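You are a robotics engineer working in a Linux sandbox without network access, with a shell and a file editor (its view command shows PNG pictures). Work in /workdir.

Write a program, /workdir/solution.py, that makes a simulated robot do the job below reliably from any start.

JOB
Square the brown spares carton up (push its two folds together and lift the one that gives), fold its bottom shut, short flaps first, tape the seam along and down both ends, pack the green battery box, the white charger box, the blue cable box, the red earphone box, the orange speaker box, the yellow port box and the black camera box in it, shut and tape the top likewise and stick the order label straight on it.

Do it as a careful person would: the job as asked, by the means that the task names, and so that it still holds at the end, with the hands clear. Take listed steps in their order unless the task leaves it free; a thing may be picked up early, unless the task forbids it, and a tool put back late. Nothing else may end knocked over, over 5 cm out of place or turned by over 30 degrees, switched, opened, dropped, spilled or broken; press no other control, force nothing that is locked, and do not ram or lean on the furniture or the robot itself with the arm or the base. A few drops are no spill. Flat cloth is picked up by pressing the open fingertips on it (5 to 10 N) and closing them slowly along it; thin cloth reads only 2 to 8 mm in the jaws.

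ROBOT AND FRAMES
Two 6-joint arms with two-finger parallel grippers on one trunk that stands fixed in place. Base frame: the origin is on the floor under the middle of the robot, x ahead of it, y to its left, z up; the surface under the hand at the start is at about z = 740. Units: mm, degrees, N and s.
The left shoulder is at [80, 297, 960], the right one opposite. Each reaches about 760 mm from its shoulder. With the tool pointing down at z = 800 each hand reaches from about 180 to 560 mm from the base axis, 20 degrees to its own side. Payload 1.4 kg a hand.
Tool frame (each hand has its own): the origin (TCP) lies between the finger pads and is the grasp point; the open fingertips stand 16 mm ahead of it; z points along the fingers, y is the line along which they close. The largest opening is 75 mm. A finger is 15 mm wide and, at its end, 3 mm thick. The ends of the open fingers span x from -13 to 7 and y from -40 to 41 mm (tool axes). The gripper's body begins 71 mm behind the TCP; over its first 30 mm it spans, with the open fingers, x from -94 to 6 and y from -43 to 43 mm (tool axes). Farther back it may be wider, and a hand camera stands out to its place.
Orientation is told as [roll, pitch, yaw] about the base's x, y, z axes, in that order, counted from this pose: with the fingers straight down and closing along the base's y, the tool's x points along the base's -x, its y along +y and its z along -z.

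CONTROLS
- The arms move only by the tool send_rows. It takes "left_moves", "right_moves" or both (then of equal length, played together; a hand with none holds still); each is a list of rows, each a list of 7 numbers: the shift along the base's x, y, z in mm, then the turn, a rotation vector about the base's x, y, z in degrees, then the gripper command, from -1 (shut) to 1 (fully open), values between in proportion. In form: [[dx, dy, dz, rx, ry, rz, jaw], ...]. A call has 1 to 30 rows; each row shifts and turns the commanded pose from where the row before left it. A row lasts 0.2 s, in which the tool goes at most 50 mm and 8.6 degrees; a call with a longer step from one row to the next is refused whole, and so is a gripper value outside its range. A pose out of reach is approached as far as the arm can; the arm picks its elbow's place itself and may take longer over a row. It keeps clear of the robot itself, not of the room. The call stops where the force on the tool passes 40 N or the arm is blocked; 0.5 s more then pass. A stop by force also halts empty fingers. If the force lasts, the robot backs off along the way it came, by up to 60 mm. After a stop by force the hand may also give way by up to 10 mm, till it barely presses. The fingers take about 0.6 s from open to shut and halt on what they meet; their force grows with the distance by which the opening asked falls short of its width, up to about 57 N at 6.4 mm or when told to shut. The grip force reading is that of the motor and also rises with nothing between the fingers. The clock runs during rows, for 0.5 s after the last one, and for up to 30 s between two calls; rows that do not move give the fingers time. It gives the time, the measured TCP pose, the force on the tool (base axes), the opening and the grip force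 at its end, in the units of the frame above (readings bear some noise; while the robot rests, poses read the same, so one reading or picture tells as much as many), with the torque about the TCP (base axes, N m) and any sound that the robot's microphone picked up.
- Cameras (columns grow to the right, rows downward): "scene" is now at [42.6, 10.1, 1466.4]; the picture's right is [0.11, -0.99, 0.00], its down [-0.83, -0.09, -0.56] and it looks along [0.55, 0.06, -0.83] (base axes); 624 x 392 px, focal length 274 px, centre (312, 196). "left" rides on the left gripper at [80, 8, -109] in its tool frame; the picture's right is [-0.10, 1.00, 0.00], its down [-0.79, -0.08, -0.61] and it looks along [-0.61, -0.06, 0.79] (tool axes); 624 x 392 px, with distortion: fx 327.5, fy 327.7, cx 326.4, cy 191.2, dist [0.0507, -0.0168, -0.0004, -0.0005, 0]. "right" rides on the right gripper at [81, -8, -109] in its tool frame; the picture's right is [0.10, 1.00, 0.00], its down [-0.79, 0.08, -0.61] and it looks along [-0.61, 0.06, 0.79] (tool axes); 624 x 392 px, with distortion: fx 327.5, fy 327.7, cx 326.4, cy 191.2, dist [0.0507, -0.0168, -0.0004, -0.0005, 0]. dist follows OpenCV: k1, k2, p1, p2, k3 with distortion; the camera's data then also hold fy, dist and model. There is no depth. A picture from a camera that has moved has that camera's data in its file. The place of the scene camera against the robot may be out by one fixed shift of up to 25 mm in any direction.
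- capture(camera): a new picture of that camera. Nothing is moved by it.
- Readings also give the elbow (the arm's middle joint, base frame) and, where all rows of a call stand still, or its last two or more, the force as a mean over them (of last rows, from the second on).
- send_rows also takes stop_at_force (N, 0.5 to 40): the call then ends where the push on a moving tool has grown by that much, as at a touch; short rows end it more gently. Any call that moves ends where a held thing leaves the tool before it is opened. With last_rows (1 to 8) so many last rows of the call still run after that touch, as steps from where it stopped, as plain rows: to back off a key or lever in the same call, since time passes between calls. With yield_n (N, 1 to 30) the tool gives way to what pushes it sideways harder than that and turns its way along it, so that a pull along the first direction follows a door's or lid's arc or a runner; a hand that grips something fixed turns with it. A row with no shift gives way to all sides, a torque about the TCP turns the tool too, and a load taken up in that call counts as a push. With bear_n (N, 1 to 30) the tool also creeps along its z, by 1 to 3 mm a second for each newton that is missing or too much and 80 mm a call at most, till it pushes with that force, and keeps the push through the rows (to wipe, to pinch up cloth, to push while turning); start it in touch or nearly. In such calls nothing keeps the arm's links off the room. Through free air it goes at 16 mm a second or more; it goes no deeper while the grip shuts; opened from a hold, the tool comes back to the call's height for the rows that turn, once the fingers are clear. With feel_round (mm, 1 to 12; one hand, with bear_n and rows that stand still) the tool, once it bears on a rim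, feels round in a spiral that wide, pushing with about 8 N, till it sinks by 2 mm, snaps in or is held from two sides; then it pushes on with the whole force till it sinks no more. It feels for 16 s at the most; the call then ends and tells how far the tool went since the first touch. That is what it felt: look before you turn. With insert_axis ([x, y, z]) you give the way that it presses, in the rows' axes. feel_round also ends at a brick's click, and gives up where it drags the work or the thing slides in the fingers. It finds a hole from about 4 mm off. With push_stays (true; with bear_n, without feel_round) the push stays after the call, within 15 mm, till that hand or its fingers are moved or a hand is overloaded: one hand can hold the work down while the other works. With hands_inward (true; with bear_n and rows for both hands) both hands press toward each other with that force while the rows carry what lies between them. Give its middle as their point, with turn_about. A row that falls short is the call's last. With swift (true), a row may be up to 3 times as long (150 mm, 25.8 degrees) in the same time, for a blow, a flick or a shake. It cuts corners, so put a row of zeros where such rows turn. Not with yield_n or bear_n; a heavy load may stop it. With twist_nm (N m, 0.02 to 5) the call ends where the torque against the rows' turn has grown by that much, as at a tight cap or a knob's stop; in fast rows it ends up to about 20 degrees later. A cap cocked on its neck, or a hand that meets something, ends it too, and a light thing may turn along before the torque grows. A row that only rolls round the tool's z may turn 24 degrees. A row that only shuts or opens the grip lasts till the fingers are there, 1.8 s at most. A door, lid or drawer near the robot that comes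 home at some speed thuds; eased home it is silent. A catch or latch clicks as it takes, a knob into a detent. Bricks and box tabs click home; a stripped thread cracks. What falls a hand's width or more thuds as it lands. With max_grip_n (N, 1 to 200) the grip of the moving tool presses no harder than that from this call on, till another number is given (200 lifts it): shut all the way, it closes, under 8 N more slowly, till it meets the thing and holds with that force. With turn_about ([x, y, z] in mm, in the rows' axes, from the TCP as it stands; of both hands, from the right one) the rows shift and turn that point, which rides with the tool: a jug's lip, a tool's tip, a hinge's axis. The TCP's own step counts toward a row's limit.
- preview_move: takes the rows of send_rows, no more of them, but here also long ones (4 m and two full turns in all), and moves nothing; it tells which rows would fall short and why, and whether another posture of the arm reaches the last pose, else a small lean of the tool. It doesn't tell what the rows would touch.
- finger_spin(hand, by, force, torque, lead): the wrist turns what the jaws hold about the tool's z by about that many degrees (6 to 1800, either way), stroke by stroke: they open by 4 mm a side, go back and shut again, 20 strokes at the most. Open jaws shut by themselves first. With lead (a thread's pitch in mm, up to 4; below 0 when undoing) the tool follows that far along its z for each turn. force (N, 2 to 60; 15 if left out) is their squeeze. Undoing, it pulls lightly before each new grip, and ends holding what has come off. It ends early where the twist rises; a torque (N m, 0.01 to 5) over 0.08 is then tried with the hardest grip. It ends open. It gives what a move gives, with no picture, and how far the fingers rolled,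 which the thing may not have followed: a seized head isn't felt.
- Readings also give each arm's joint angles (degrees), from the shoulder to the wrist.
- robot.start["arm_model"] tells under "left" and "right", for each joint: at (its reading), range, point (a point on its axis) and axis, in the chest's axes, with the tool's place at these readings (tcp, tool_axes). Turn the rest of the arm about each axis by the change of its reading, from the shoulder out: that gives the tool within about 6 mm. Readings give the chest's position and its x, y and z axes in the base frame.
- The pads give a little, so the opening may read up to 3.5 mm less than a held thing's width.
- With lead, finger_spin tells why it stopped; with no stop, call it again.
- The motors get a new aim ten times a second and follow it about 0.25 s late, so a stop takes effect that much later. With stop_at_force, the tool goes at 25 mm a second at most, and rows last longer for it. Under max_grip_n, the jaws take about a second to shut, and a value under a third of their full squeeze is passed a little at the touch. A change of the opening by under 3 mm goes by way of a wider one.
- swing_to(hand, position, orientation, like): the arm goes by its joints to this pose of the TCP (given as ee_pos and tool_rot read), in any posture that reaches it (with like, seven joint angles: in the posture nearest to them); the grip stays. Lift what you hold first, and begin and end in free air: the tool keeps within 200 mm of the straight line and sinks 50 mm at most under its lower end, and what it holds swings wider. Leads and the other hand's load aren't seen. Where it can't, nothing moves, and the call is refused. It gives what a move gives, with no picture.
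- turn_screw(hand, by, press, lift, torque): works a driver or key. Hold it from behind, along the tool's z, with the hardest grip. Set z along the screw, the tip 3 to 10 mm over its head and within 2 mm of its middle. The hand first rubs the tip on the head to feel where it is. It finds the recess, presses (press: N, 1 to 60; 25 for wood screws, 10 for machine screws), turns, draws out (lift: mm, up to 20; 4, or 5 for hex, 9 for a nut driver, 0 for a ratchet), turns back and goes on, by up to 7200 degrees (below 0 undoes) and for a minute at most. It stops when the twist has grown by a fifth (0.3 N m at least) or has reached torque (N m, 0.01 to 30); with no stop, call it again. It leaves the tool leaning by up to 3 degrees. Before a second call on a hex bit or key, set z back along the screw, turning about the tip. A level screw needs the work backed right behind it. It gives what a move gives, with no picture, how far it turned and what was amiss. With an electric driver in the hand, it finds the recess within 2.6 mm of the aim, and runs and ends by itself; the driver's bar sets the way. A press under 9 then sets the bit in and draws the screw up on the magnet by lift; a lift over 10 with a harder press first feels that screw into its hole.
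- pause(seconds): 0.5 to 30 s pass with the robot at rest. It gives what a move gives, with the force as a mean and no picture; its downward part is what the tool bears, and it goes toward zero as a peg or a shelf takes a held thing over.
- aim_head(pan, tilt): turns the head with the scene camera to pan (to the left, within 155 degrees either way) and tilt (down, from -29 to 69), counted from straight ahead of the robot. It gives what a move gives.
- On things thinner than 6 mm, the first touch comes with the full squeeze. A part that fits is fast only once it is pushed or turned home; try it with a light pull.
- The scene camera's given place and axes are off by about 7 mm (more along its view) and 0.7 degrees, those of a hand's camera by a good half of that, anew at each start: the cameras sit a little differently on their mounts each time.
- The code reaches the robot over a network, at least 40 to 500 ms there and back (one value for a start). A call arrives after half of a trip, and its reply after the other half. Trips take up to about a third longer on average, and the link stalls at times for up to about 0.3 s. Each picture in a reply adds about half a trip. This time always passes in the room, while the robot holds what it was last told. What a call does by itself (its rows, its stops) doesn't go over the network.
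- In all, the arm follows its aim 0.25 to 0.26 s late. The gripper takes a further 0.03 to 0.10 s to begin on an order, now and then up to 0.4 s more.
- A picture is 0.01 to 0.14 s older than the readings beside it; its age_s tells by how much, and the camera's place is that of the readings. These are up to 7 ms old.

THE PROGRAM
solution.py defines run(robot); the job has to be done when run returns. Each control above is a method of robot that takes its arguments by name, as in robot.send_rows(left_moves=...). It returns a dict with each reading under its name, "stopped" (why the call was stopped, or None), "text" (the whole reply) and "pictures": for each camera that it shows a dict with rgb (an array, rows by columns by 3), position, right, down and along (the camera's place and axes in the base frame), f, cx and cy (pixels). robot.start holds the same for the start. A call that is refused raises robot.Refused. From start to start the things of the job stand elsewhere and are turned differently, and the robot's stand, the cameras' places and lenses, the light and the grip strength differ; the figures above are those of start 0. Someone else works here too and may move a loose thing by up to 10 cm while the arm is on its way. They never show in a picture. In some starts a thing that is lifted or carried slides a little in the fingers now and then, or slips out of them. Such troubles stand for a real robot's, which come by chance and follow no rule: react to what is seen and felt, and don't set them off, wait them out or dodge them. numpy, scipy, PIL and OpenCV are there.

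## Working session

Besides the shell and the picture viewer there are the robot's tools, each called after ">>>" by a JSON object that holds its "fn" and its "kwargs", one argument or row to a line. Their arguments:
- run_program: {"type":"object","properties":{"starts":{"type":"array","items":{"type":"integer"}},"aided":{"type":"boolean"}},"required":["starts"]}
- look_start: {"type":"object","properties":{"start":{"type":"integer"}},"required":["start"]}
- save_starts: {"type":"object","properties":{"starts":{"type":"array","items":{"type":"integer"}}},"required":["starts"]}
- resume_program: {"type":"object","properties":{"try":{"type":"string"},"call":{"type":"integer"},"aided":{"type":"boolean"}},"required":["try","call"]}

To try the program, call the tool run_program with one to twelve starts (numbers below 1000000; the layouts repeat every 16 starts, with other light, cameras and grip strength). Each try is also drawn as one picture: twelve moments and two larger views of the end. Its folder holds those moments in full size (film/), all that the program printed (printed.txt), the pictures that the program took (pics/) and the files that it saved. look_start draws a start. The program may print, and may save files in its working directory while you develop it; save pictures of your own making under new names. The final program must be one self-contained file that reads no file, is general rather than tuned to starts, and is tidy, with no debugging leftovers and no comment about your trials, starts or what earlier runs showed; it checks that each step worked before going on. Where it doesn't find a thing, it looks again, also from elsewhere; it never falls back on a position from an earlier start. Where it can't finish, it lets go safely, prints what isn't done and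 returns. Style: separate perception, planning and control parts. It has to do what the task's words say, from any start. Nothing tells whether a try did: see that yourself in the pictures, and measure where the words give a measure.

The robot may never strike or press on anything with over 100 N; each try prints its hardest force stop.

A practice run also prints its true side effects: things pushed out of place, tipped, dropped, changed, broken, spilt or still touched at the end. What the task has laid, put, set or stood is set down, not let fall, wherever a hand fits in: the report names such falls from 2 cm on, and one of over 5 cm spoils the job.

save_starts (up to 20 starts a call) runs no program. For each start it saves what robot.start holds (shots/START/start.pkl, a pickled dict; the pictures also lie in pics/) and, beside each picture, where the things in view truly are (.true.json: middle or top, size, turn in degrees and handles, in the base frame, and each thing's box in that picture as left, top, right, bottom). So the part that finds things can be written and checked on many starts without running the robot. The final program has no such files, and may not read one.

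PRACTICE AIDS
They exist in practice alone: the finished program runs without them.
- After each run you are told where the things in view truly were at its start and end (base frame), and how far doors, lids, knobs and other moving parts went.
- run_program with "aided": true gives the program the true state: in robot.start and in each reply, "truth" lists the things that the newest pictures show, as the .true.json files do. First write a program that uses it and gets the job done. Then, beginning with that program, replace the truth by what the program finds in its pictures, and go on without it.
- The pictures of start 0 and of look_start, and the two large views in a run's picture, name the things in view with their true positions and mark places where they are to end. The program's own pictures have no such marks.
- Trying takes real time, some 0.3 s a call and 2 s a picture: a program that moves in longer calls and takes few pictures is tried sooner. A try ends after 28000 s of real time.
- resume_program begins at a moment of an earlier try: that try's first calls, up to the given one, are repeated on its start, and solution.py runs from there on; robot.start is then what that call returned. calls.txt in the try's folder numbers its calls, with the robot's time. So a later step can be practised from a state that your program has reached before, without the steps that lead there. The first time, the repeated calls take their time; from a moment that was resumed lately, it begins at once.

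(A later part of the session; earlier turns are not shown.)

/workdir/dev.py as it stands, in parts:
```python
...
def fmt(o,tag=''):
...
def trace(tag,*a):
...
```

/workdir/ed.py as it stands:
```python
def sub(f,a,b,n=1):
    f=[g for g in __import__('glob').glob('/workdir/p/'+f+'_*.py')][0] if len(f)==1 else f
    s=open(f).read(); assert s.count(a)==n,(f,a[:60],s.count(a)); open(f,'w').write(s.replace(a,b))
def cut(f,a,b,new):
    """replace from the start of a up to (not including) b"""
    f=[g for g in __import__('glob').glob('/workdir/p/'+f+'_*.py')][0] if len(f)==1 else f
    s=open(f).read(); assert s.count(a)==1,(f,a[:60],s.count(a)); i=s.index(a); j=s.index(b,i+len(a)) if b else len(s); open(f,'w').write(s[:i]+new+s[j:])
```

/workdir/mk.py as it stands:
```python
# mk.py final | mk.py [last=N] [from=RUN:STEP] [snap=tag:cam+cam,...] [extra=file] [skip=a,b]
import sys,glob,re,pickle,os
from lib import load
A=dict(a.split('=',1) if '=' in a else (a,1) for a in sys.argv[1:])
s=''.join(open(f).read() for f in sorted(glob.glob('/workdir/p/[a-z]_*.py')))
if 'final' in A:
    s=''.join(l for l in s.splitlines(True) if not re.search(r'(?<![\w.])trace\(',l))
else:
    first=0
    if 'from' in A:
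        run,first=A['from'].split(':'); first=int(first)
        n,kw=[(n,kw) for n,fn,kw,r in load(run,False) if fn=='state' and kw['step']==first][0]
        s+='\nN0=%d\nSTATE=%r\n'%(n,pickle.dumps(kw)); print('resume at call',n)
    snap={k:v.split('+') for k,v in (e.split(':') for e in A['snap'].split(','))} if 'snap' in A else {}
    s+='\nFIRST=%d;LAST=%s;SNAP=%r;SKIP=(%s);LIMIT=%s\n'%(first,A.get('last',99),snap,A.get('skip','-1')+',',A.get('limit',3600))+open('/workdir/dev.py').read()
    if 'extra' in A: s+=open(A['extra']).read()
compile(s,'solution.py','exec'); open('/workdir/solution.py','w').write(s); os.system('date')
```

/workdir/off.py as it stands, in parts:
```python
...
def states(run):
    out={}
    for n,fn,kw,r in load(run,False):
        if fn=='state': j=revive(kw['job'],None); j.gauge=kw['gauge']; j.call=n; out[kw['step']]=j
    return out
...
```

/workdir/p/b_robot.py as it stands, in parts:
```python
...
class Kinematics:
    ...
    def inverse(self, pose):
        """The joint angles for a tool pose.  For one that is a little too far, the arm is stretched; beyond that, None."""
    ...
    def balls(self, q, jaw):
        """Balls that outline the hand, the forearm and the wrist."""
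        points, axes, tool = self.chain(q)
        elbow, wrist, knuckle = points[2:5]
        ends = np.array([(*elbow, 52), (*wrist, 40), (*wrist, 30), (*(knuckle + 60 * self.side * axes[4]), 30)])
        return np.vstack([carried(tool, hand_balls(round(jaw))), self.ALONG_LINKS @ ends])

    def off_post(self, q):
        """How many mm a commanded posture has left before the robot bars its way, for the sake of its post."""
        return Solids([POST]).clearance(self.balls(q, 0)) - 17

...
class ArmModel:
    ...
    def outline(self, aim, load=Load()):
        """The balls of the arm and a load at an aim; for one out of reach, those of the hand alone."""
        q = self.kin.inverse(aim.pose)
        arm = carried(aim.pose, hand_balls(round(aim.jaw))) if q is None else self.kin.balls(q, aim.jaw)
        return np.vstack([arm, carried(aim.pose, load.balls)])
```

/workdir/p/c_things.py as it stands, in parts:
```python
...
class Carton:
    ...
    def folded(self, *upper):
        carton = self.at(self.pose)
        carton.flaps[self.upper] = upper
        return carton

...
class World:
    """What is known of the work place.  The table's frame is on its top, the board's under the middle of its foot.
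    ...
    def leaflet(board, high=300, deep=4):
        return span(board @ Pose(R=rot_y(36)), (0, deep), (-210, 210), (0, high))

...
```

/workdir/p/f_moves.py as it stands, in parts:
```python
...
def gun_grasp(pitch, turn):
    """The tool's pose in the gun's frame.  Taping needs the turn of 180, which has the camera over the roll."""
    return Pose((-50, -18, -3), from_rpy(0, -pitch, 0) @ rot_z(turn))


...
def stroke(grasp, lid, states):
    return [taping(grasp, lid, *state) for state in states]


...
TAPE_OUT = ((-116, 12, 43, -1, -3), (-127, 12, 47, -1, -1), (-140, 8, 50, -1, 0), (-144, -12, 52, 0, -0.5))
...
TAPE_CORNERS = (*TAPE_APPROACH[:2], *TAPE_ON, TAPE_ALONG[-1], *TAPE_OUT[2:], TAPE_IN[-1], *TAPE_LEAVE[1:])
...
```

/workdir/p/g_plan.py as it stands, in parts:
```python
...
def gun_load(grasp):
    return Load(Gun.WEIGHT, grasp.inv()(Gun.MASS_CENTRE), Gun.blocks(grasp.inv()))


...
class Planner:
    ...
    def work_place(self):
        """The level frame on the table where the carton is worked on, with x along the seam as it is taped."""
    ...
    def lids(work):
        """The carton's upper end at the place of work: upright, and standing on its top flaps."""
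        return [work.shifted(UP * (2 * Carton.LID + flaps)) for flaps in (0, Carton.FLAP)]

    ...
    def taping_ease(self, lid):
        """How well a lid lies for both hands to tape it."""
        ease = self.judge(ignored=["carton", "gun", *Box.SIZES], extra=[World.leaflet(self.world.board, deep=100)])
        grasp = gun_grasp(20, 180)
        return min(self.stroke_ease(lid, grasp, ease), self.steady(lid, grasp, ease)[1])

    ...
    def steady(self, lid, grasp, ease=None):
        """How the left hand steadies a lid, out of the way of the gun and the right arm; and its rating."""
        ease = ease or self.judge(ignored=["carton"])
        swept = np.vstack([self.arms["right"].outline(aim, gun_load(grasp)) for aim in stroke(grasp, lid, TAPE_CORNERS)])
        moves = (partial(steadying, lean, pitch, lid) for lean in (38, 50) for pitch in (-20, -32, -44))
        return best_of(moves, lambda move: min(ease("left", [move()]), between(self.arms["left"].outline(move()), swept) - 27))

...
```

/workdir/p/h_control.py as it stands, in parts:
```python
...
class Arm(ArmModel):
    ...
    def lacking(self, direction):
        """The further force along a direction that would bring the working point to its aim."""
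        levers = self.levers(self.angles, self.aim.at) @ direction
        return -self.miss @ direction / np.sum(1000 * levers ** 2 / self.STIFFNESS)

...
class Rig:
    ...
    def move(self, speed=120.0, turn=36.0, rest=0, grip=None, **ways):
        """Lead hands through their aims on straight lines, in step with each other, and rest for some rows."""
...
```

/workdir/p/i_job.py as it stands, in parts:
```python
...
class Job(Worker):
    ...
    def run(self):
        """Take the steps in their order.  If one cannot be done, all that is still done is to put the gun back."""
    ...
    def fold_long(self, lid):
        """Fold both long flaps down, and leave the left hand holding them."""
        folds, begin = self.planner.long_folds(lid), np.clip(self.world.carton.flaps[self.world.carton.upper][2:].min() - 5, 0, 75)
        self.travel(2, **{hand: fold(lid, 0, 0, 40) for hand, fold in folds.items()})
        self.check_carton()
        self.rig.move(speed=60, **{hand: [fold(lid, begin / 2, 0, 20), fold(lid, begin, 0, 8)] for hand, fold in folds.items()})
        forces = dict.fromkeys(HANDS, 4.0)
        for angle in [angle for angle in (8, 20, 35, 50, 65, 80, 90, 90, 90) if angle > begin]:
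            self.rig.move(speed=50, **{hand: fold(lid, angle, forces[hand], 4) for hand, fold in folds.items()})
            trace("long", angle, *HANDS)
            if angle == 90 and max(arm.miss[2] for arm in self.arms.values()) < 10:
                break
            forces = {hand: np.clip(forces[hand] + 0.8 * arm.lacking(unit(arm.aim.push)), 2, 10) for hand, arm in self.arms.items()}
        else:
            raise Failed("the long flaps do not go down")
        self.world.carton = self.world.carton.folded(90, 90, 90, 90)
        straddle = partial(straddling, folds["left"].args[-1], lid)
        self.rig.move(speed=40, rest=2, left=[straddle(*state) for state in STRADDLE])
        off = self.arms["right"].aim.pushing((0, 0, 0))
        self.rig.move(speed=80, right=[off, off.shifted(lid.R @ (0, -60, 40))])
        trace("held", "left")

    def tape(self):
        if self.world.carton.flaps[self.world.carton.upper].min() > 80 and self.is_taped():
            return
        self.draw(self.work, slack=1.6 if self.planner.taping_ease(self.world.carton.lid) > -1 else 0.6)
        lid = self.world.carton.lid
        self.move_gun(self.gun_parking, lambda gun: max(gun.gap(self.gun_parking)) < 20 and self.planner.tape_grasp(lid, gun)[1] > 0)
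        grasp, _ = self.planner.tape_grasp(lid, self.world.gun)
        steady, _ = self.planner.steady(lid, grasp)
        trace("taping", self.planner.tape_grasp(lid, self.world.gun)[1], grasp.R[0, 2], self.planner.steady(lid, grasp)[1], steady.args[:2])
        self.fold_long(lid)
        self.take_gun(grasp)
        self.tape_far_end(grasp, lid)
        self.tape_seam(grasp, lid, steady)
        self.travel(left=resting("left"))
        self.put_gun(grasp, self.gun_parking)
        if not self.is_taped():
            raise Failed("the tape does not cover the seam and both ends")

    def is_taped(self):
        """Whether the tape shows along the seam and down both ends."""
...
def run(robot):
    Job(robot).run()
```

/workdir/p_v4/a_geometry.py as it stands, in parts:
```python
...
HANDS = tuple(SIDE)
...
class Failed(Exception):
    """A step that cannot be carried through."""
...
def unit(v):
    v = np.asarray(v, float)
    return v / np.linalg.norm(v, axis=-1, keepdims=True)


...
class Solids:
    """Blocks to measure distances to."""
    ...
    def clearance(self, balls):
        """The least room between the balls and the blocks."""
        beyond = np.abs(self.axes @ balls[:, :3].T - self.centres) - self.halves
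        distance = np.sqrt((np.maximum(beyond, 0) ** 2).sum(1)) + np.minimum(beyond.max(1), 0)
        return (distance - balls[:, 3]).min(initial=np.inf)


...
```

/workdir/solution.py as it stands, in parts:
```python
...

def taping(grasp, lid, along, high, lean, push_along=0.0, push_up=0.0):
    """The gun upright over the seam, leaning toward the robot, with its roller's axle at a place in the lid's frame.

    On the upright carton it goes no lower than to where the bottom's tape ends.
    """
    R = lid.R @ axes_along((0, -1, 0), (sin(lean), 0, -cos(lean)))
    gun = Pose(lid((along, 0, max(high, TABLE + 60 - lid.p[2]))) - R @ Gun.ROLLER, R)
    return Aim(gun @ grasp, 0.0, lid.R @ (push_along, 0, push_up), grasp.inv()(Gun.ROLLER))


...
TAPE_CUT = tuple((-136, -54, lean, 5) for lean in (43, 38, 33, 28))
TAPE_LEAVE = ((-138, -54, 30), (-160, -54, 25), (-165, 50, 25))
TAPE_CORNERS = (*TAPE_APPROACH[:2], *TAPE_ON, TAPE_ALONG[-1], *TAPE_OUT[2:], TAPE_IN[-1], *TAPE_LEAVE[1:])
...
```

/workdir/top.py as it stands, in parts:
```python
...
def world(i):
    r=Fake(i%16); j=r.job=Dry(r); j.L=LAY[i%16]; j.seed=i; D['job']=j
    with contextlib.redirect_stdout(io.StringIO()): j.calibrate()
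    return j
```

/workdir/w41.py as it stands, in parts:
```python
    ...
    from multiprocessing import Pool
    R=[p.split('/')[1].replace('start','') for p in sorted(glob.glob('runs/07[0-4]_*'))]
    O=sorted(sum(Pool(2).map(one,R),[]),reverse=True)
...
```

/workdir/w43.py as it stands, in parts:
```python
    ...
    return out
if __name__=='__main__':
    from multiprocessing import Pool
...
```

View /workdir/pics/o.png

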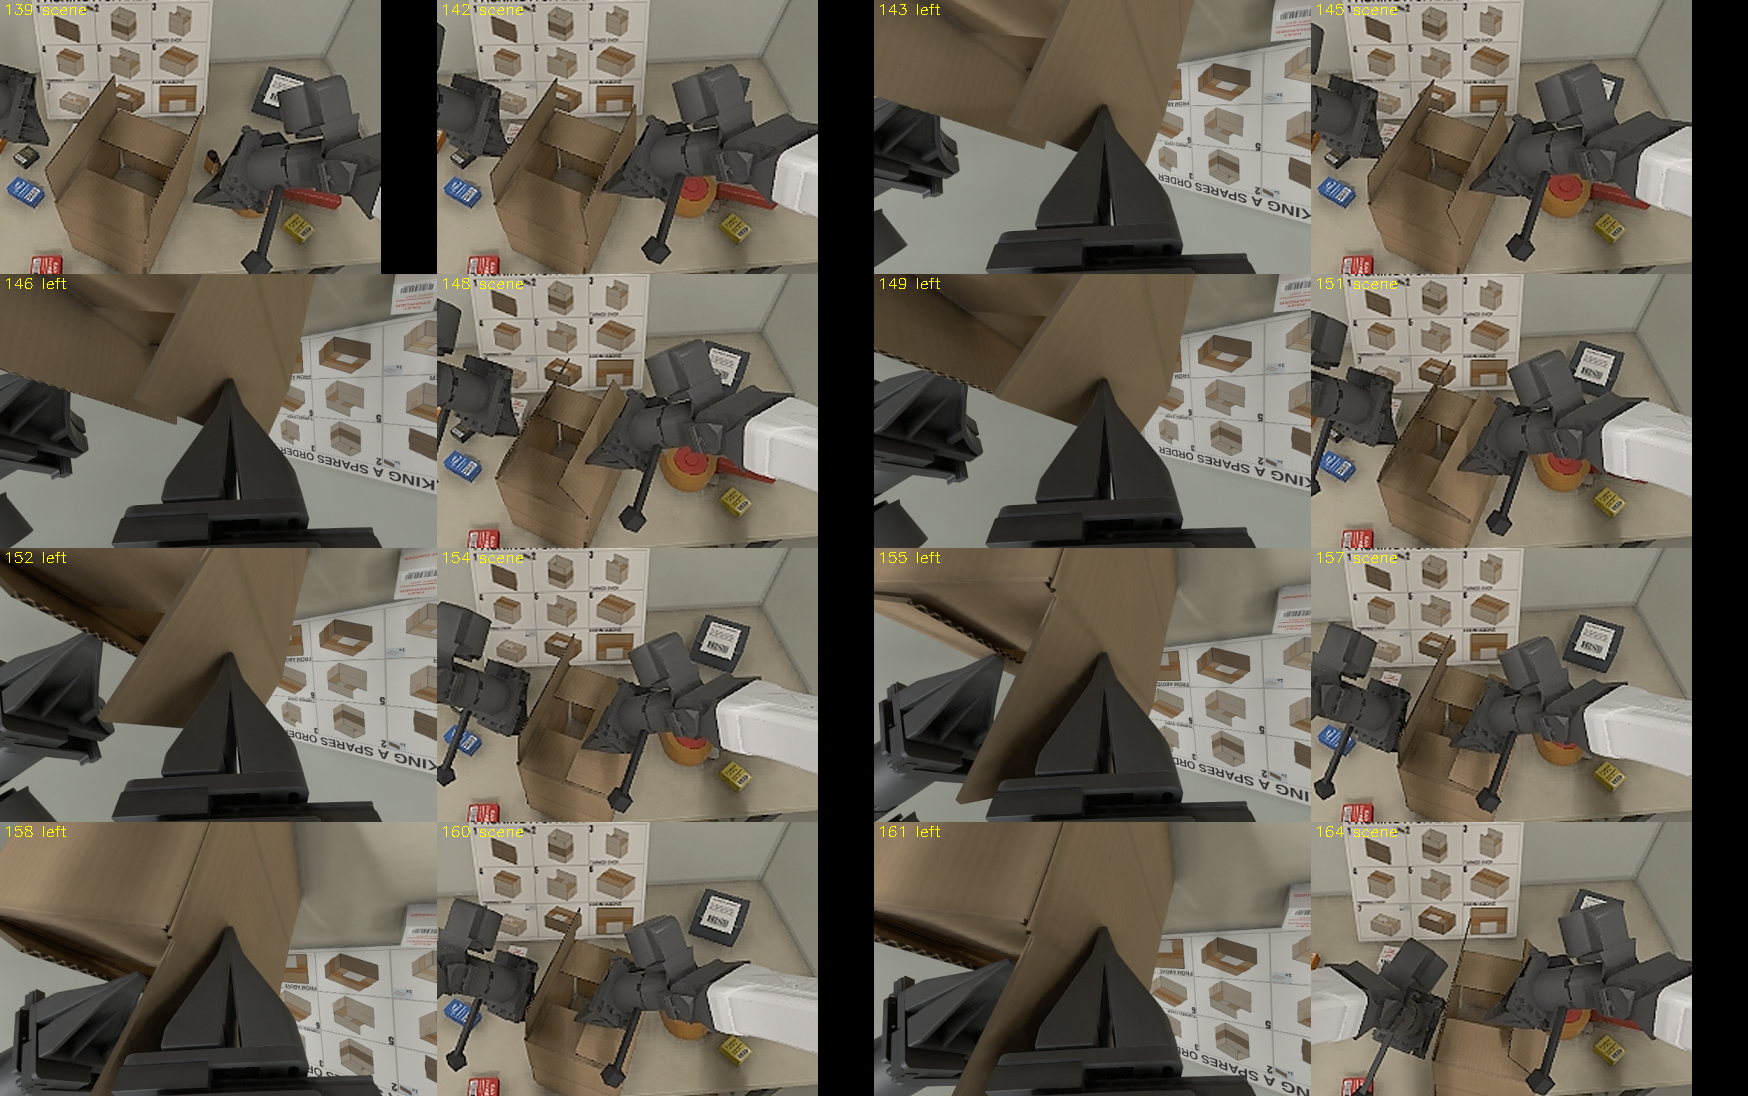

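```bash
cd /workdir && cat > e1.py <<'E'
from ed import *
cut('i','''        forces = dict.fromkeys(HANDS, 4.0)''','''        self.world.carton = self.world.carton.folded(90, 90, 90, 90)''','''        self.push_flaps_down({hand: partial(fold, lid) for hand, fold in folds.items()}, begin)
''')
sub('i','''        trace("held", "left")
''','''        trace("held", "left")
        if np.linalg.norm(self.arms["left"].miss) > 22:
            raise Failed("the left hand does not hold the long flaps down")

    def push_flaps_down(self, folds, begin):
        """Turn two flaps from an angle on, with the force that each needs.  The fingers wait for a flap that lags, or they would slip on it."""
        angle, lag, extra = begin, 8.0, {"left": 0.0, "right": -1.0}
        for _ in range(18):
            angle = min(angle + np.interp(lag, (6, 13), (14, 1)), 90)
            force = np.interp(angle - begin, (10, 24), (4.5, 7.5))
            self.rig.move(speed=50, **{hand: fold(angle, force + extra[hand], 4) for hand, fold in folds.items()})
            trace("long", angle, *HANDS)
            lag = max(-arm.miss @ unit(arm.aim.push) for arm in self.arms.values())
            if max(np.linalg.norm(arm.miss) for arm in self.arms.values()) > 26:
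                raise Failed("the fingers have slipped on the long flaps")
            if angle == 90 and lag < 10:
                return
            for hand, arm in self.arms.items():
                extra[hand] = np.clip(extra[hand] + 0.9 * arm.lacking(unit(arm.aim.push)), 2 - force, 12 - force)
        raise Failed("the long flaps do not go down")
''')
E
PYTHONPATH=. python3 e1.py && python3 mk.py from=074_97:7 last=7 limit=600
```

```text
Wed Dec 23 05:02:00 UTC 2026
resume at call 120
```

>>> {"fn": "resume_program", "kwargs": {
  "try": "074_start97",
  "call": 120,
  "aided": true
}}

```text
start 97: the program ran to its end; ended at 426 s after 75 calls; force stops 0; side effects: none; picture: runs/078_start97/film.png
truly, at the start (base frame, mm): brown spares carton middle [481.0, -13.0, 742.0], turned -78.0 degrees; green battery box middle [421.0, 178.0, 749.0], turned -148.0 degrees; brown spares carton inside top [437.0, -22.0, 828.0], turned -78.0 degrees; white charger box middle [668.0, 93.0, 757.0], turned -106.0 degrees; blue cable box middle [521.0, 216.0, 752.0], turned -36.0 degrees; red earphone box middle [330.0, 151.0, 754.0], turned 172.0 degrees; orange speaker box middle [680.0, 304.0, 753.0], turned 73.0 degrees; yellow port box middle [378.0, -378.0, 750.0], turned -55.0 degrees; black camera box middle [624.0, 223.0, 751.0], turned -133.0 degrees; order label middle [728.0, -431.0, 815.0], turned -120.0 degrees; brown spares carton back bottom flap middle [425.0, -199.0, 752.0], turned to 0.0 degrees (shut 90.0, open 0.0); brown spares carton front bottom flap middle [389.0, -33.0, 742.0], turned to 0.0 degrees (shut 90.0, open 0.0); brown spares carton left bottom flap middle [385.0, 3.0, 749.0], turned to 0.0 degrees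 (shut 90.0, open 0.0); brown spares carton back wall middle [517.0, -179.0, 752.0], turned to 178.0 degrees (shut 90.0, open 0.0); brown spares carton left wall middle [473.0, 22.0, 749.0], turned to 2.0 degrees (shut 90.0, open 0.0); open hand-over box middle [610.0, 500.0, 782.0], turned 0.0 degrees
truly, at the end (base frame, mm): brown spares carton middle [395.0, -101.0, 876.0], turned -28.0 degrees; green battery box middle [403.0, 340.0, 749.0], turned -83.0 degrees; brown spares carton inside top [436.0, -25.0, 921.0], turned -28.0 degrees; white charger box middle [668.0, 93.0, 757.0], turned -106.0 degrees; blue cable box middle [521.0, 216.0, 752.0], turned -36.0 degrees; red earphone box middle [327.0, 159.0, 754.0], turned 178.0 degrees; orange speaker box middle [680.0, 304.0, 753.0], turned 73.0 degrees; yellow port box middle [378.0, -378.0, 750.0], turned -55.0 degrees; black camera box middle [624.0, 223.0, 751.0], turned -133.0 degrees; order label middle [728.0, -431.0, 815.0], turned -120.0 degrees; brown spares carton right wall middle [546.0, -84.0, 876.0], turned to 87.8 degrees (shut 90.0, open 0.0); brown spares carton right bottom flap middle [509.0, -62.0, 923.0], turned to 90.4 degrees (shut 90.0, open 0.0); red tape gun middle [463.0, -329.0, 769.0], turned 67.0 degrees; brown spares carton front bottom flap middle [415.0, -63.0, 927.0], turned to 90.3 degrees (shut 90.0, open 0.0); brown spares carton right top flap middle [546.0, -84.0, 787.0], turned to -0.0 degrees (shut 90.0, open 0.0); brown spares carton front top flap middle [395.0, -100.0, 783.0], turned to 1.5 degrees (shut 90.0, open 0.0)
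truly, parts that move: brown spares carton back bottom flap turns from 90 (shut) to 0 (open) degrees: 0 at the start, 0 to 90.3 on the way, 90.3 at the end; brown spares carton front bottom flap turns from 90 (shut) to 0 (open) degrees: 0 at the start, -0.5 to 90.3 on the way, 90.3 at the end; brown spares carton left bottom flap turns from 90 (shut) to 0 (open) degrees: 0 at the start, 0 to 90.7 on the way, 90.6 at the end; brown spares carton back wall turns from 90 (shut) to 0 (open) degrees: 178 at the start, 92.2 to 178 on the way, 92.2 at the end; brown spares carton left wall turns from 90 (shut) to 0 (open) degrees: 2 at the start, 2 to 87.8 on the way, 87.8 at the end; brown spares carton right bottom flap turns from 90 (shut) to 0 (open) degrees: 90.4 at the start, 90.4 to 90.4 on the way, 90.4 at the end; brown spares carton front top flap turns from 90 (shut) to 0 (open) degrees: 0.7 at the start, 0.7 to 1.5 on the way, 1.5 at the end; brown spares carton right wall turns from 90 (shut) to 0 (open) degrees: 87.7 at the start, 87.7 to 87.8 on the way, 87.8 at the end
#195 425s end real 158 cpu 2
```

```bash
cd /workdir && grep -E " long |held|failed|stroke|edge|taped" runs/078_start97/trace.txt | head -40 | cut -c1-150; python3 mk.py from=074_107:7 last=7 limit=600
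```

```text
#141 311s long 10 L(miss[0,2,-5] F[-2.5 -4.1 -0.9] w0.0) R(miss[-1,-4,-2] F[ 3.1  5.9 -2.8] w0.1)
#142 312s long 24 L(miss[3,4,-4] F[-3.5 -7.  -3.4] w0.0) R(miss[-1,-2,-4] F[ 3.6  6.6 -3.3] w0.1)
#143 314s long 38 L(miss[3,3,-4] F[-3.5 -6.1 -4.9] w0.0) R(miss[-1,-2,-5] F[ 2.7  5.2 -4.2] w0.1)
#144 315s long 52 L(miss[3,2,-6] F[-3.6 -3.8 -5.3] w0.0) R(miss[0,-1,-2] F[ 2.1  3.9 -5.5] w0.1)
#145 316s long 66 L(miss[5,4,-2] F[-2.2 -3.2 -7. ] w0.0) R(miss[1,0,0] F[ 1.5  2.8 -6.4] w0.1)
#146 317s long 80 L(miss[5,3,-5] F[-1.4 -1.2 -7. ] w0.0) R(miss[0,1,-1] F[ 0.3  0.5 -6.1] w0.1)
#147 318s long 90 L(miss[10,-3,7] F[-0.8  0.3 -7.9] w0.0) R(miss[2,0,2] F[ 0.2  0.5 -6.8] w0.1)
#149 323s held L(miss[8,-8,8] F[ -0.1   0.2 -12.6] w37.9)
#159 349s stroke near r[142,-7,-61] F[0.3 0.6 0.2] l[-39,19,9] F[  0.4   0.1 -13.2]
#160 351s stroke stuck r[137,-2,-54] F[-5.1  0.1  0.2] l[-40,20,8] F[  3.2  -0.  -12.7]
#162 356s stroke up r[124,-6,9] F[ 0.2  1.  -0.3] l[-39,19,9] F[  0.2   0.1 -13. ]
#163 357s edge 124 0.00 13 R(miss[-2,-4,-5] F[0.1 0.3 0.3] w22.1)
#164 358s edge 119 0.00 20 R(miss[-3,-3,-4] F[ 0.5  0.4 -0.3] w22.1)
#165 359s edge 114 0.00 23 R(miss[-1,-3,-3] F[ 0.5  0.5 -0.5] w22.1)
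#166 359s edge 109 0.00 30 R(miss[-2,-1,-2] F[ 0.4  0.2 -0.2] w22.1)
#167 360s edge 107 2 30 R(miss[-1,-2,0] F[ 1.   0.8 -3.2] w22.1)
#168 361s edge 105 4 29 R(miss[3,-2,1] F[ 0.5  0.5 -4.9] w22.1)
#169 362s edge 103 6 29 R(miss[5,-2,3] F[ 0.1  0.3 -6.6] w22.1)
#169 362s stroke over r[108,0,14] F[-0.1  0.3 -6.6] l[-39,19,9] F[  0.2   0.  -13.1]
#170 364s stroke on r[82,-5,14] F[-0.5  0.6 -6.3] l[-39,19,9] F[  0.2   0.  -13.1]
#173 374s stroke along r[-109,2,14] F[ 0.4  1.3 -7.1] l[15,59,8] F[ -0.5   0.3 -10.2]
#174 379s stroke out r[-146,-3,-16] F[ 0.6  1.  -0.1] l[15,59,6] F[ -0.5   0.4 -14.3]
#175 381s stroke down r[-137,-3,-54] F[ 6.4  1.9 -1.8] l[16,59,6] F[ -3.7   0.4 -14.3]
#195 425s taped (1.00 1.00 1.00)
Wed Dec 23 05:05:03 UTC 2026
resume at call 123
```

```bash
cd /workdir && cat > e1.py <<'E'
from ed import *
sub('b','(*(knuckle + 60 * self.side * axes[4]), 30)','(*(knuckle + 68 * self.side * axes[4]), 31)')
E
PYTHONPATH=. python3 e1.py && python3 mk.py limit=2400 && OMP_NUM_THREADS=1 timeout 560 python3 fake.py 0:32 'WARN|failed|CRASH|Stopped| work ' 2>&1 | cut -c1-170 | head -70
```

```text
0(0) 1:work [440,-20,740] -30 11
1(1) 1:work [440,-20,740] -30 11
2(2) 1:work [440,20,740] -30 11
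3(3) 1:work [420,-20,740] -27 11
4(4) 1:work [420,-20,740] -27 11
5(5) 1:work [420,-20,740] -27 11
6(6) 1:work [420,20,740] -27 11
7(7) 1:work [490,-20,740] -32 18
8(8) 1:work [420,20,740] -27 11
9(9) 1:work [440,-20,740] -30 11
10(10) 1:work [420,20,740] -27 11
11(11) 1:work [420,20,740] -27 11
12(12) 1:work [420,-20,740] -27 11
13(13) 1:work [440,-20,740] -30 11
14(14) 1:work [420,-20,740] -27 11
15(15) 1:work [440,-20,740] -30 11
16(0) 1:work [437,-20,740] -29 11
17(1) 1:work [444,-20,740] -30 12
18(2) 1:work [439,15,740] -29 11
19(3) 1:work [420,-20,740] -27 11
20(4) 1:work [420,-20,740] -27 11
21(5) 1:work [420,-20,740] -27 11
22(6) 1:work [430,16,740] -27 11
23(7) 1:work [478,-20,740] -32 17
24(8) 1:work [420,20,740] -27 11
25(9) 1:work [443,-20,740] -30 12
26(10) 1:work [420,16,740] -27 11
27(11) 1:work [420,20,740] -27 11
28(12) 1:work [420,-20,740] -27 11
29(13) 1:work [444,-20,740] -30 11
30(14) 1:work [420,-20,740] -27 11
31(15) 1:work [439,-20,740] -29 11
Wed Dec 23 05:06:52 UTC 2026
```

```bash
cd /workdir && cat > w44.py <<'E'
import sys,glob,time
from off import *
g=gun_grasp(20,180)
def one(run):
    j=states(run)[2]; P=j.planner; t=time.time(); w=P.work_place(); t=time.time()-t
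    a=j.arms['right']; out=[]
    for lid in P.lids(w):
        q=a.kin.inverse(stroke(g,lid,TAPE_OUT)[-1].pose)
        brd=Solids([World.leaflet(j.world.board,deep=100)]).clearance(np.vstack([a.outline(x,gun_load(g)) for x in stroke(g,lid,TAPE_CORNERS)]))
        out.append('[ease %d post %d board %d steady %d]'%(P.taping_ease(lid),a.nominal.off_post(q),brd,P.steady(lid,g)[1]))
    return run,int(run[4:])%16,'board',fmt(j.world.board.p),'old',fmt(j.work.p),round(j.work.yaw),'new',fmt(w.p),round(w.yaw),*out,'%.1fs'%t
if __name__=='__main__':
    from multiprocessing import Pool
    R=[p.split('/')[1].replace('start','') for p in sorted(glob.glob('runs/07[0-4]_*'))]
    R=[r for r in R if int(r[4:])%16 in (4,11,5,3,12)]
    for o in Pool(2).imap(one,R): print(*o)
E
OMP_NUM_THREADS=1 timeout 500 python3 w44.py
```

```text
070_60 12 board [636,-101,740] old [420,-20,740] -27 new [420,-20,740] -27 [ease 11 post 30 board 42 steady 19] [ease 17 post 30 board 88 steady 19] 0.0s
070_67 3 board [651,-183,740] old [420,-20,740] -27 new [420,-20,740] -27 [ease 11 post 24 board 54 steady 19] [ease 13 post 24 board 100 steady 19] 0.0s
070_68 4 board [581,-49,740] old [408,-20,740] -31 new [410,-20,740] -39 [ease 8 post 26 board 8 steady 10] [ease 11 post 27 board 54 steady 11] 1.8s
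070_69 5 board [638,-17,740] old [420,-20,740] -27 new [430,-20,740] -27 [ease 10 post 19 board 36 steady 19] [ease 11 post 20 board 82 steady 19] 0.0s
072_75 11 board [569,133,740] old [408,-13,740] -31 new [420,-13,740] -35 [ease 11 post 21 board 17 steady 12] [ease 11 post 21 board 52 steady 15] 1.3s
072_76 12 board [641,-95,740] old [420,-20,740] -27 new [420,-20,740] -27 [ease 11 post 28 board 46 steady 19] [ease 16 post 28 board 92 steady 19] 0.0s
072_83 3 board [656,-183,740] old [420,-20,740] -27 new [420,-20,740] -27 [ease 11 post 22 board 58 steady 19] [ease 12 post 22 board 104 steady 19] 0.0s
073_75 11 board [583,135,740] old [420,-11,740] -31 new [430,4,740] -35 [ease 9 post 17 board 9 steady 10] [ease 9 post 17 board 48 steady 12] 1.1s
073_84 4 board [584,-51,740] old [408,-20,740] -31 new [410,-20,740] -39 [ease 11 post 23 board 11 steady 11] [ease 9 post 24 board 57 steady 9] 0.7s
073_85 5 board [654,-16,740] old [420,-20,740] -27 new [440,-20,740] -27 [ease 10 post 18 board 41 steady 19] [ease 10 post 18 board 87 steady 19] 0.1s
073_91 11 board [584,135,740] old [408,20,740] -27 new [430,5,740] -35 [ease 9 post 18 board 9 steady 10] [ease 10 post 18 board 48 steady 11] 0.9s
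073_92 12 board [636,-105,740] old [420,-20,740] -27 new [420,-20,740] -27 [ease 11 post 26 board 42 steady 19] [ease 15 post 26 board 88 steady 19] 0.0s
074_100 4 board [585,-52,740] old [410,-20,740] -39 new [410,-20,740] -39 [ease 10 post 23 board 11 steady 10] [ease 12 post 24 board 58 steady 12] 0.7s
074_101 5 board [652,-14,740] old [440,-20,740] -31 new [440,-20,740] -27 [ease 10 post 18 board 40 steady 19] [ease 10 post 19 board 86 steady 19] 0.1s
074_107 11 board [584,136,740] old [420,18,740] -35 new [430,3,740] -35 [ease 9 post 17 board 12 steady 11] [ease 9 post 18 board 50 steady 9] 0.9s
074_84 4 board [584,-51,740] old [410,-20,740] -39 new [410,-20,740] -39 [ease 11 post 23 board 11 steady 11] [ease 12 post 24 board 57 steady 12] 0.7s
074_85 5 board [654,-15,740] old [440,-20,740] -31 new [440,-20,740] -27 [ease 10 post 19 board 41 steady 19] [ease 10 post 19 board 87 steady 19] 0.1s
074_91 11 board [584,135,740] old [410,20,740] -35 new [430,5,740] -35 [ease 10 post 18 board 10 steady 10] [ease 10 post 18 board 48 steady 11] 0.9s
074_99 3 board [645,-182,740] old [420,-20,740] -27 new [420,-20,740] -27 [ease 11 post 29 board 49 steady 19] [ease 16 post 29 board 95 steady 19] 0.0s
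```

```bash
cd /workdir && cat > e1.py <<'E'
from ed import *
sub('f','push_along=0.0, push_up=0.0):','push_along=0.0, push_up=0.0, aside=0.0):')
sub('f','lid((along, 0, max(high','lid((along, aside, max(high')
sub('f','(-165, 50, 25))','(-165, 50, 25, 0, 0, -50))')
E
PYTHONPATH=. python3 e1.py && python3 mk.py limit=2400 && cp solution.py sol_079.py
```

```text
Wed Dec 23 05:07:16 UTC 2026
```

>>> {"fn": "run_program", "kwargs": {
  "starts": [91,107,84,116,123,113,117,103,105,106,108,109],
  "aided": true
}}

```text
start 91: the program ran to its end; ended at 387 s after 180 calls; force stops 0; side effects: none; picture: runs/079_start91/film.png
truly, at the start (base frame, mm): brown spares carton middle [443.0, 59.0, 742.0], turned -92.0 degrees; green battery box middle [350.0, 286.0, 749.0], turned 46.0 degrees; brown spares carton inside top [399.0, 61.0, 828.0], turned -92.0 degrees; white charger box middle [427.0, 401.0, 757.0], turned -130.0 degrees; blue cable box middle [513.0, 240.0, 752.0], turned 85.0 degrees; red earphone box middle [248.0, 265.0, 754.0], turned -9.0 degrees; orange speaker box middle [539.0, 401.0, 753.0], turned 68.0 degrees; yellow port box middle [291.0, -266.0, 750.0], turned -83.0 degrees; black camera box middle [322.0, 396.0, 751.0], turned -93.0 degrees; order label middle [659.0, -309.0, 815.0], turned -127.0 degrees; brown spares carton back bottom flap middle [343.0, -107.0, 752.0], turned to 0.0 degrees (shut 90.0, open 0.0); brown spares carton front bottom flap middle [349.0, 62.0, 742.0], turned to 0.0 degrees (shut 90.0, open 0.0); brown spares carton left bottom flap middle [355.0, 97.0, 749.0], turned to 0.0 degrees (shut 90.0, open 0.0); brown spares carton back wall middle [437.0, -111.0, 752.0], turned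 to 178.0 degrees (shut 90.0, open 0.0); brown spares carton left wall middle [444.0, 94.0, 749.0], turned to 2.0 degrees (shut 90.0, open 0.0); brown spares carton back top flap middle [531.0, -114.0, 752.0], turned to 0.0 degrees (shut 90.0, open 0.0)
truly, at the end (base frame, mm): green battery box middle [349.0, 294.0, 749.0], turned 46.0 degrees; brown spares carton inside top [386.0, 77.0, 828.0], turned -84.0 degrees; white charger box middle [427.0, 401.0, 757.0], turned -130.0 degrees; blue cable box middle [476.0, 327.0, 752.0], turned 130.0 degrees; red earphone box middle [248.0, 265.0, 754.0], turned -9.0 degrees; orange speaker box middle [539.0, 401.0, 753.0], turned 68.0 degrees; yellow port box middle [446.0, -442.0, 750.0], turned -112.0 degrees; black camera box middle [322.0, 396.0, 751.0], turned -93.0 degrees; order label middle [659.0, -309.0, 815.0], turned -127.0 degrees; red tape gun middle [399.0, -308.0, 769.0], turned 5.0 degrees; brown spares carton left bottom flap middle [337.0, 108.0, 749.0], turned to 0.0 degrees (shut 90.0, open 0.0); brown spares carton back bottom flap middle [354.0, -96.0, 752.0], turned to 0.1 degrees (shut 90.0, open 0.0); brown spares carton left wall middle [426.0, 117.0, 749.0], turned to 2.0 degrees (shut 90.0, open 0.0); brown spares carton front bottom flap middle [337.0, 73.0, 742.0], turned to 0.1 degrees (shut 90.0, open 0.0); brown spares carton back wall middle [447.0, -87.0, 752.0], turned to 178.0 degrees (shut 90.0, open 0.0)
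truly, parts that move: brown spares carton back bottom flap turns from 90 (shut) to 0 (open) degrees: 0 at the start, 0 to 0.1 on the way, 0.1 at the end; brown spares carton front bottom flap turns from 90 (shut) to 0 (open) degrees: 0 at the start, 0 to 0.1 on the way, 0.1 at the end; brown spares carton left bottom flap turns from 90 (shut) to 0 (open) degrees: 0 at the start, 0 to 0 on the way, 0 at the end; brown spares carton back wall turns from 90 (shut) to 0 (open) degrees: 178 at the start, 178 to 178 on the way, 178 at the end; brown spares carton left wall turns from 90 (shut) to 0 (open) degrees: 2 at the start, 2 to 2 on the way, 2 at the end; brown spares carton back top flap turns from 90 (shut) to 0 (open) degrees: 0 at the start, -0.1 to 0 on the way, -0.1 at the end; brown spares carton left top flap turns from 90 (shut) to 0 (open) degrees: 0 at the start, 0 to 0 on the way, 0 at the end; brown spares carton front top flap turns from 90 (shut) to 0 (open) degrees: 0 at the start, 0 to 0.2 on the way, 0.2 at the end
Drawing back, as the fingers have slipped off the carton's folds.
Drawing back, as the fingers have slipped off the carton's folds.
Drawing back, as the fingers have slipped off the carton's folds.
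Drawing back, as the fingers have slipped off the carton's folds.
Stopped at step 4, as the fingers have slipped off the carton's folds.
Not done: square the carton up; stand the carton bottom up; fold the short flaps of the bottom; turn the bottom's seam to the gun; shut and tape the bottom; stand the carton upright; draw the carton near; pack the green box; pack the blue box; pack the yellow box; pack the red box; pack the white box; pack the black box; pack the orange box; fold the short flaps of the top; turn the top's seam to the gun; shut and tape the top; stick the label on.
#180 386s end real 303 cpu 9

start 107: the program ran to its end; ended at 1217 s after 508 calls; force stops 0; side effects: none; picture: runs/079_start107/film.png
truly, at the start (base frame, mm): brown spares carton middle [443.0, 59.0, 742.0], turned -92.0 degrees; green battery box middle [350.0, 286.0, 749.0], turned 46.0 degrees; brown spares carton inside top [399.0, 61.0, 828.0], turned -92.0 degrees; white charger box middle [427.0, 401.0, 757.0], turned -130.0 degrees; blue cable box middle [513.0, 240.0, 752.0], turned 85.0 degrees; red earphone box middle [248.0, 265.0, 754.0], turned -9.0 degrees; orange speaker box middle [539.0, 401.0, 753.0], turned 68.0 degrees; yellow port box middle [291.0, -266.0, 750.0], turned -83.0 degrees; black camera box middle [322.0, 396.0, 751.0], turned -93.0 degrees; order label middle [659.0, -309.0, 815.0], turned -127.0 degrees; brown spares carton back bottom flap middle [343.0, -107.0, 752.0], turned to 0.0 degrees (shut 90.0, open 0.0); brown spares carton front bottom flap middle [349.0, 62.0, 742.0], turned to 0.0 degrees (shut 90.0, open 0.0); brown spares carton back wall middle [437.0, -111.0, 752.0], turned to 178.0 degrees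 (shut 90.0, open 0.0); brown spares carton left bottom flap middle [355.0, 97.0, 749.0], turned to 0.0 degrees (shut 90.0, open 0.0); brown spares carton left wall middle [444.0, 94.0, 749.0], turned to 2.0 degrees (shut 90.0, open 0.0); brown spares carton left top flap middle [534.0, 91.0, 749.0], turned to 0.0 degrees (shut 90.0, open 0.0)
truly, at the end (base frame, mm): brown spares carton middle [474.0, 70.0, 792.0], turned -36.0 degrees; order label middle [416.0, -45.0, 845.0], turned -125.0 degrees; red tape gun middle [402.0, -306.0, 769.0], turned 5.0 degrees; brown spares carton left top flap middle [361.0, 45.0, 839.0], turned to 90.0 degrees (shut 90.0, open 0.0); brown spares carton left wall middle [326.0, 70.0, 792.0], turned to 88.5 degrees (shut 90.0, open 0.0); brown spares carton back top flap middle [401.0, -38.0, 843.0], turned to 90.2 degrees (shut 90.0, open 0.0); brown spares carton back wall middle [375.0, -73.0, 792.0], turned to 91.5 degrees (shut 90.0, open 0.0); brown spares carton front top flap middle [448.0, 35.0, 843.0], turned to 90.2 degrees (shut 90.0, open 0.0); brown spares carton right top flap middle [488.0, -48.0, 839.0], turned to 90.0 degrees (shut 90.0, open 0.0)
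truly, parts that move: brown spares carton back bottom flap turns from 90 (shut) to 0 (open) degrees: 0 at the start, -0.2 to 90.3 on the way, 90 at the end; brown spares carton front bottom flap turns from 90 (shut) to 0 (open) degrees: 0 at the start, -1 to 90.3 on the way, 90 at the end; brown spares carton back wall turns from 90 (shut) to 0 (open) degrees: 178 at the start, 45 to 178 on the way, 91.5 at the end; brown spares carton left bottom flap turns from 90 (shut) to 0 (open) degrees: 0 at the start, 0 to 148.4 on the way, 89.7 at the end; brown spares carton left wall turns from 90 (shut) to 0 (open) degrees: 2 at the start, 2 to 135 on the way, 88.5 at the end; brown spares carton left top flap turns from 90 (shut) to 0 (open) degrees: 0 at the start, 0 to 145.9 on the way, 90 at the end; brown spares carton front top flap turns from 90 (shut) to 0 (open) degrees: 0 at the start, 0 to 90.3 on the way, 90.2 at the end; brown spares carton back top flap turns from 90 (shut) to 0 (open) degrees: 0 at the start, -0.9 to 90.3 on the way, 90.2 at the end
Drawing back, as the fingers have slipped off the carton's folds.
#230 559s !! stopped in row 7 (left hand): the arm was blocked (hand on something outside); the commanded pose is now the measured one
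Drawing back, as stopped in row 7 (left hand): the arm was blocked (hand on something outside); the commanded pose is now the measured one.
The order is packed, taped and labelled.
#508 1216s end real 1005 cpu 20

start 84: the program ran to its end; ended at 1166 s after 522 calls; force stops 0; side effects: none; picture: runs/079_start84/film.png
truly, at the start (base frame, mm): brown spares carton middle [420.0, -19.0, 742.0], turned -111.0 degrees; green battery box middle [414.0, 179.0, 749.0], turned -13.0 degrees; brown spares carton inside top [378.0, -3.0, 828.0], turned -111.0 degrees; white charger box middle [275.0, 161.0, 757.0], turned 94.0 degrees; blue cable box middle [539.0, 227.0, 752.0], turned 122.0 degrees; red earphone box middle [274.0, 308.0, 754.0], turned -176.0 degrees; orange speaker box middle [556.0, 314.0, 753.0], turned 78.0 degrees; yellow port box middle [325.0, -331.0, 750.0], turned -60.0 degrees; black camera box middle [428.0, 282.0, 751.0], turned 16.0 degrees; brown spares carton back bottom flap middle [272.0, -145.0, 752.0], turned to 0.0 degrees (shut 90.0, open 0.0); brown spares carton back wall middle [360.0, -178.0, 752.0], turned to 178.0 degrees (shut 90.0, open 0.0); brown spares carton front bottom flap middle [332.0, 14.0, 742.0], turned to 0.0 degrees (shut 90.0, open 0.0); brown spares carton back top flap middle [448.0, -211.0, 752.0], turned to 0.0 degrees (shut 90.0, open 0.0); brown spares carton left bottom flap middle [348.0, 46.0, 749.0], turned to 0.0 degrees (shut 90.0, open 0.0); open hand-over box middle [510.0, 500.0, 782.0], turned 0.0 degrees; brown spares carton left wall middle [432.0, 14.0, 749.0], turned to 2.0 degrees (shut 90.0, open 0.0)
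truly, at the end (base frame, mm): brown spares carton middle [457.0, 47.0, 792.0], turned -41.0 degrees; order label middle [405.0, -77.0, 845.0], turned -130.0 degrees; brown spares carton back top flap middle [374.0, -54.0, 843.0], turned to 90.1 degrees (shut 90.0, open 0.0); brown spares carton left top flap middle [342.0, 32.0, 839.0], turned to 89.9 degrees (shut 90.0, open 0.0); brown spares carton back wall middle [346.0, -87.0, 792.0], turned to 91.3 degrees (shut 90.0, open 0.0); red tape gun middle [396.0, -402.0, 769.0], turned 5.0 degrees; brown spares carton left wall middle [309.0, 60.0, 792.0], turned to 88.7 degrees (shut 90.0, open 0.0); brown spares carton right top flap middle [460.0, -72.0, 839.0], turned to 89.9 degrees (shut 90.0, open 0.0); brown spares carton front top flap middle [428.0, 14.0, 843.0], turned to 90.2 degrees (shut 90.0, open 0.0); brown spares carton right wall middle [494.0, -99.0, 792.0], turned to 88.7 degrees (shut 90.0, open 0.0)
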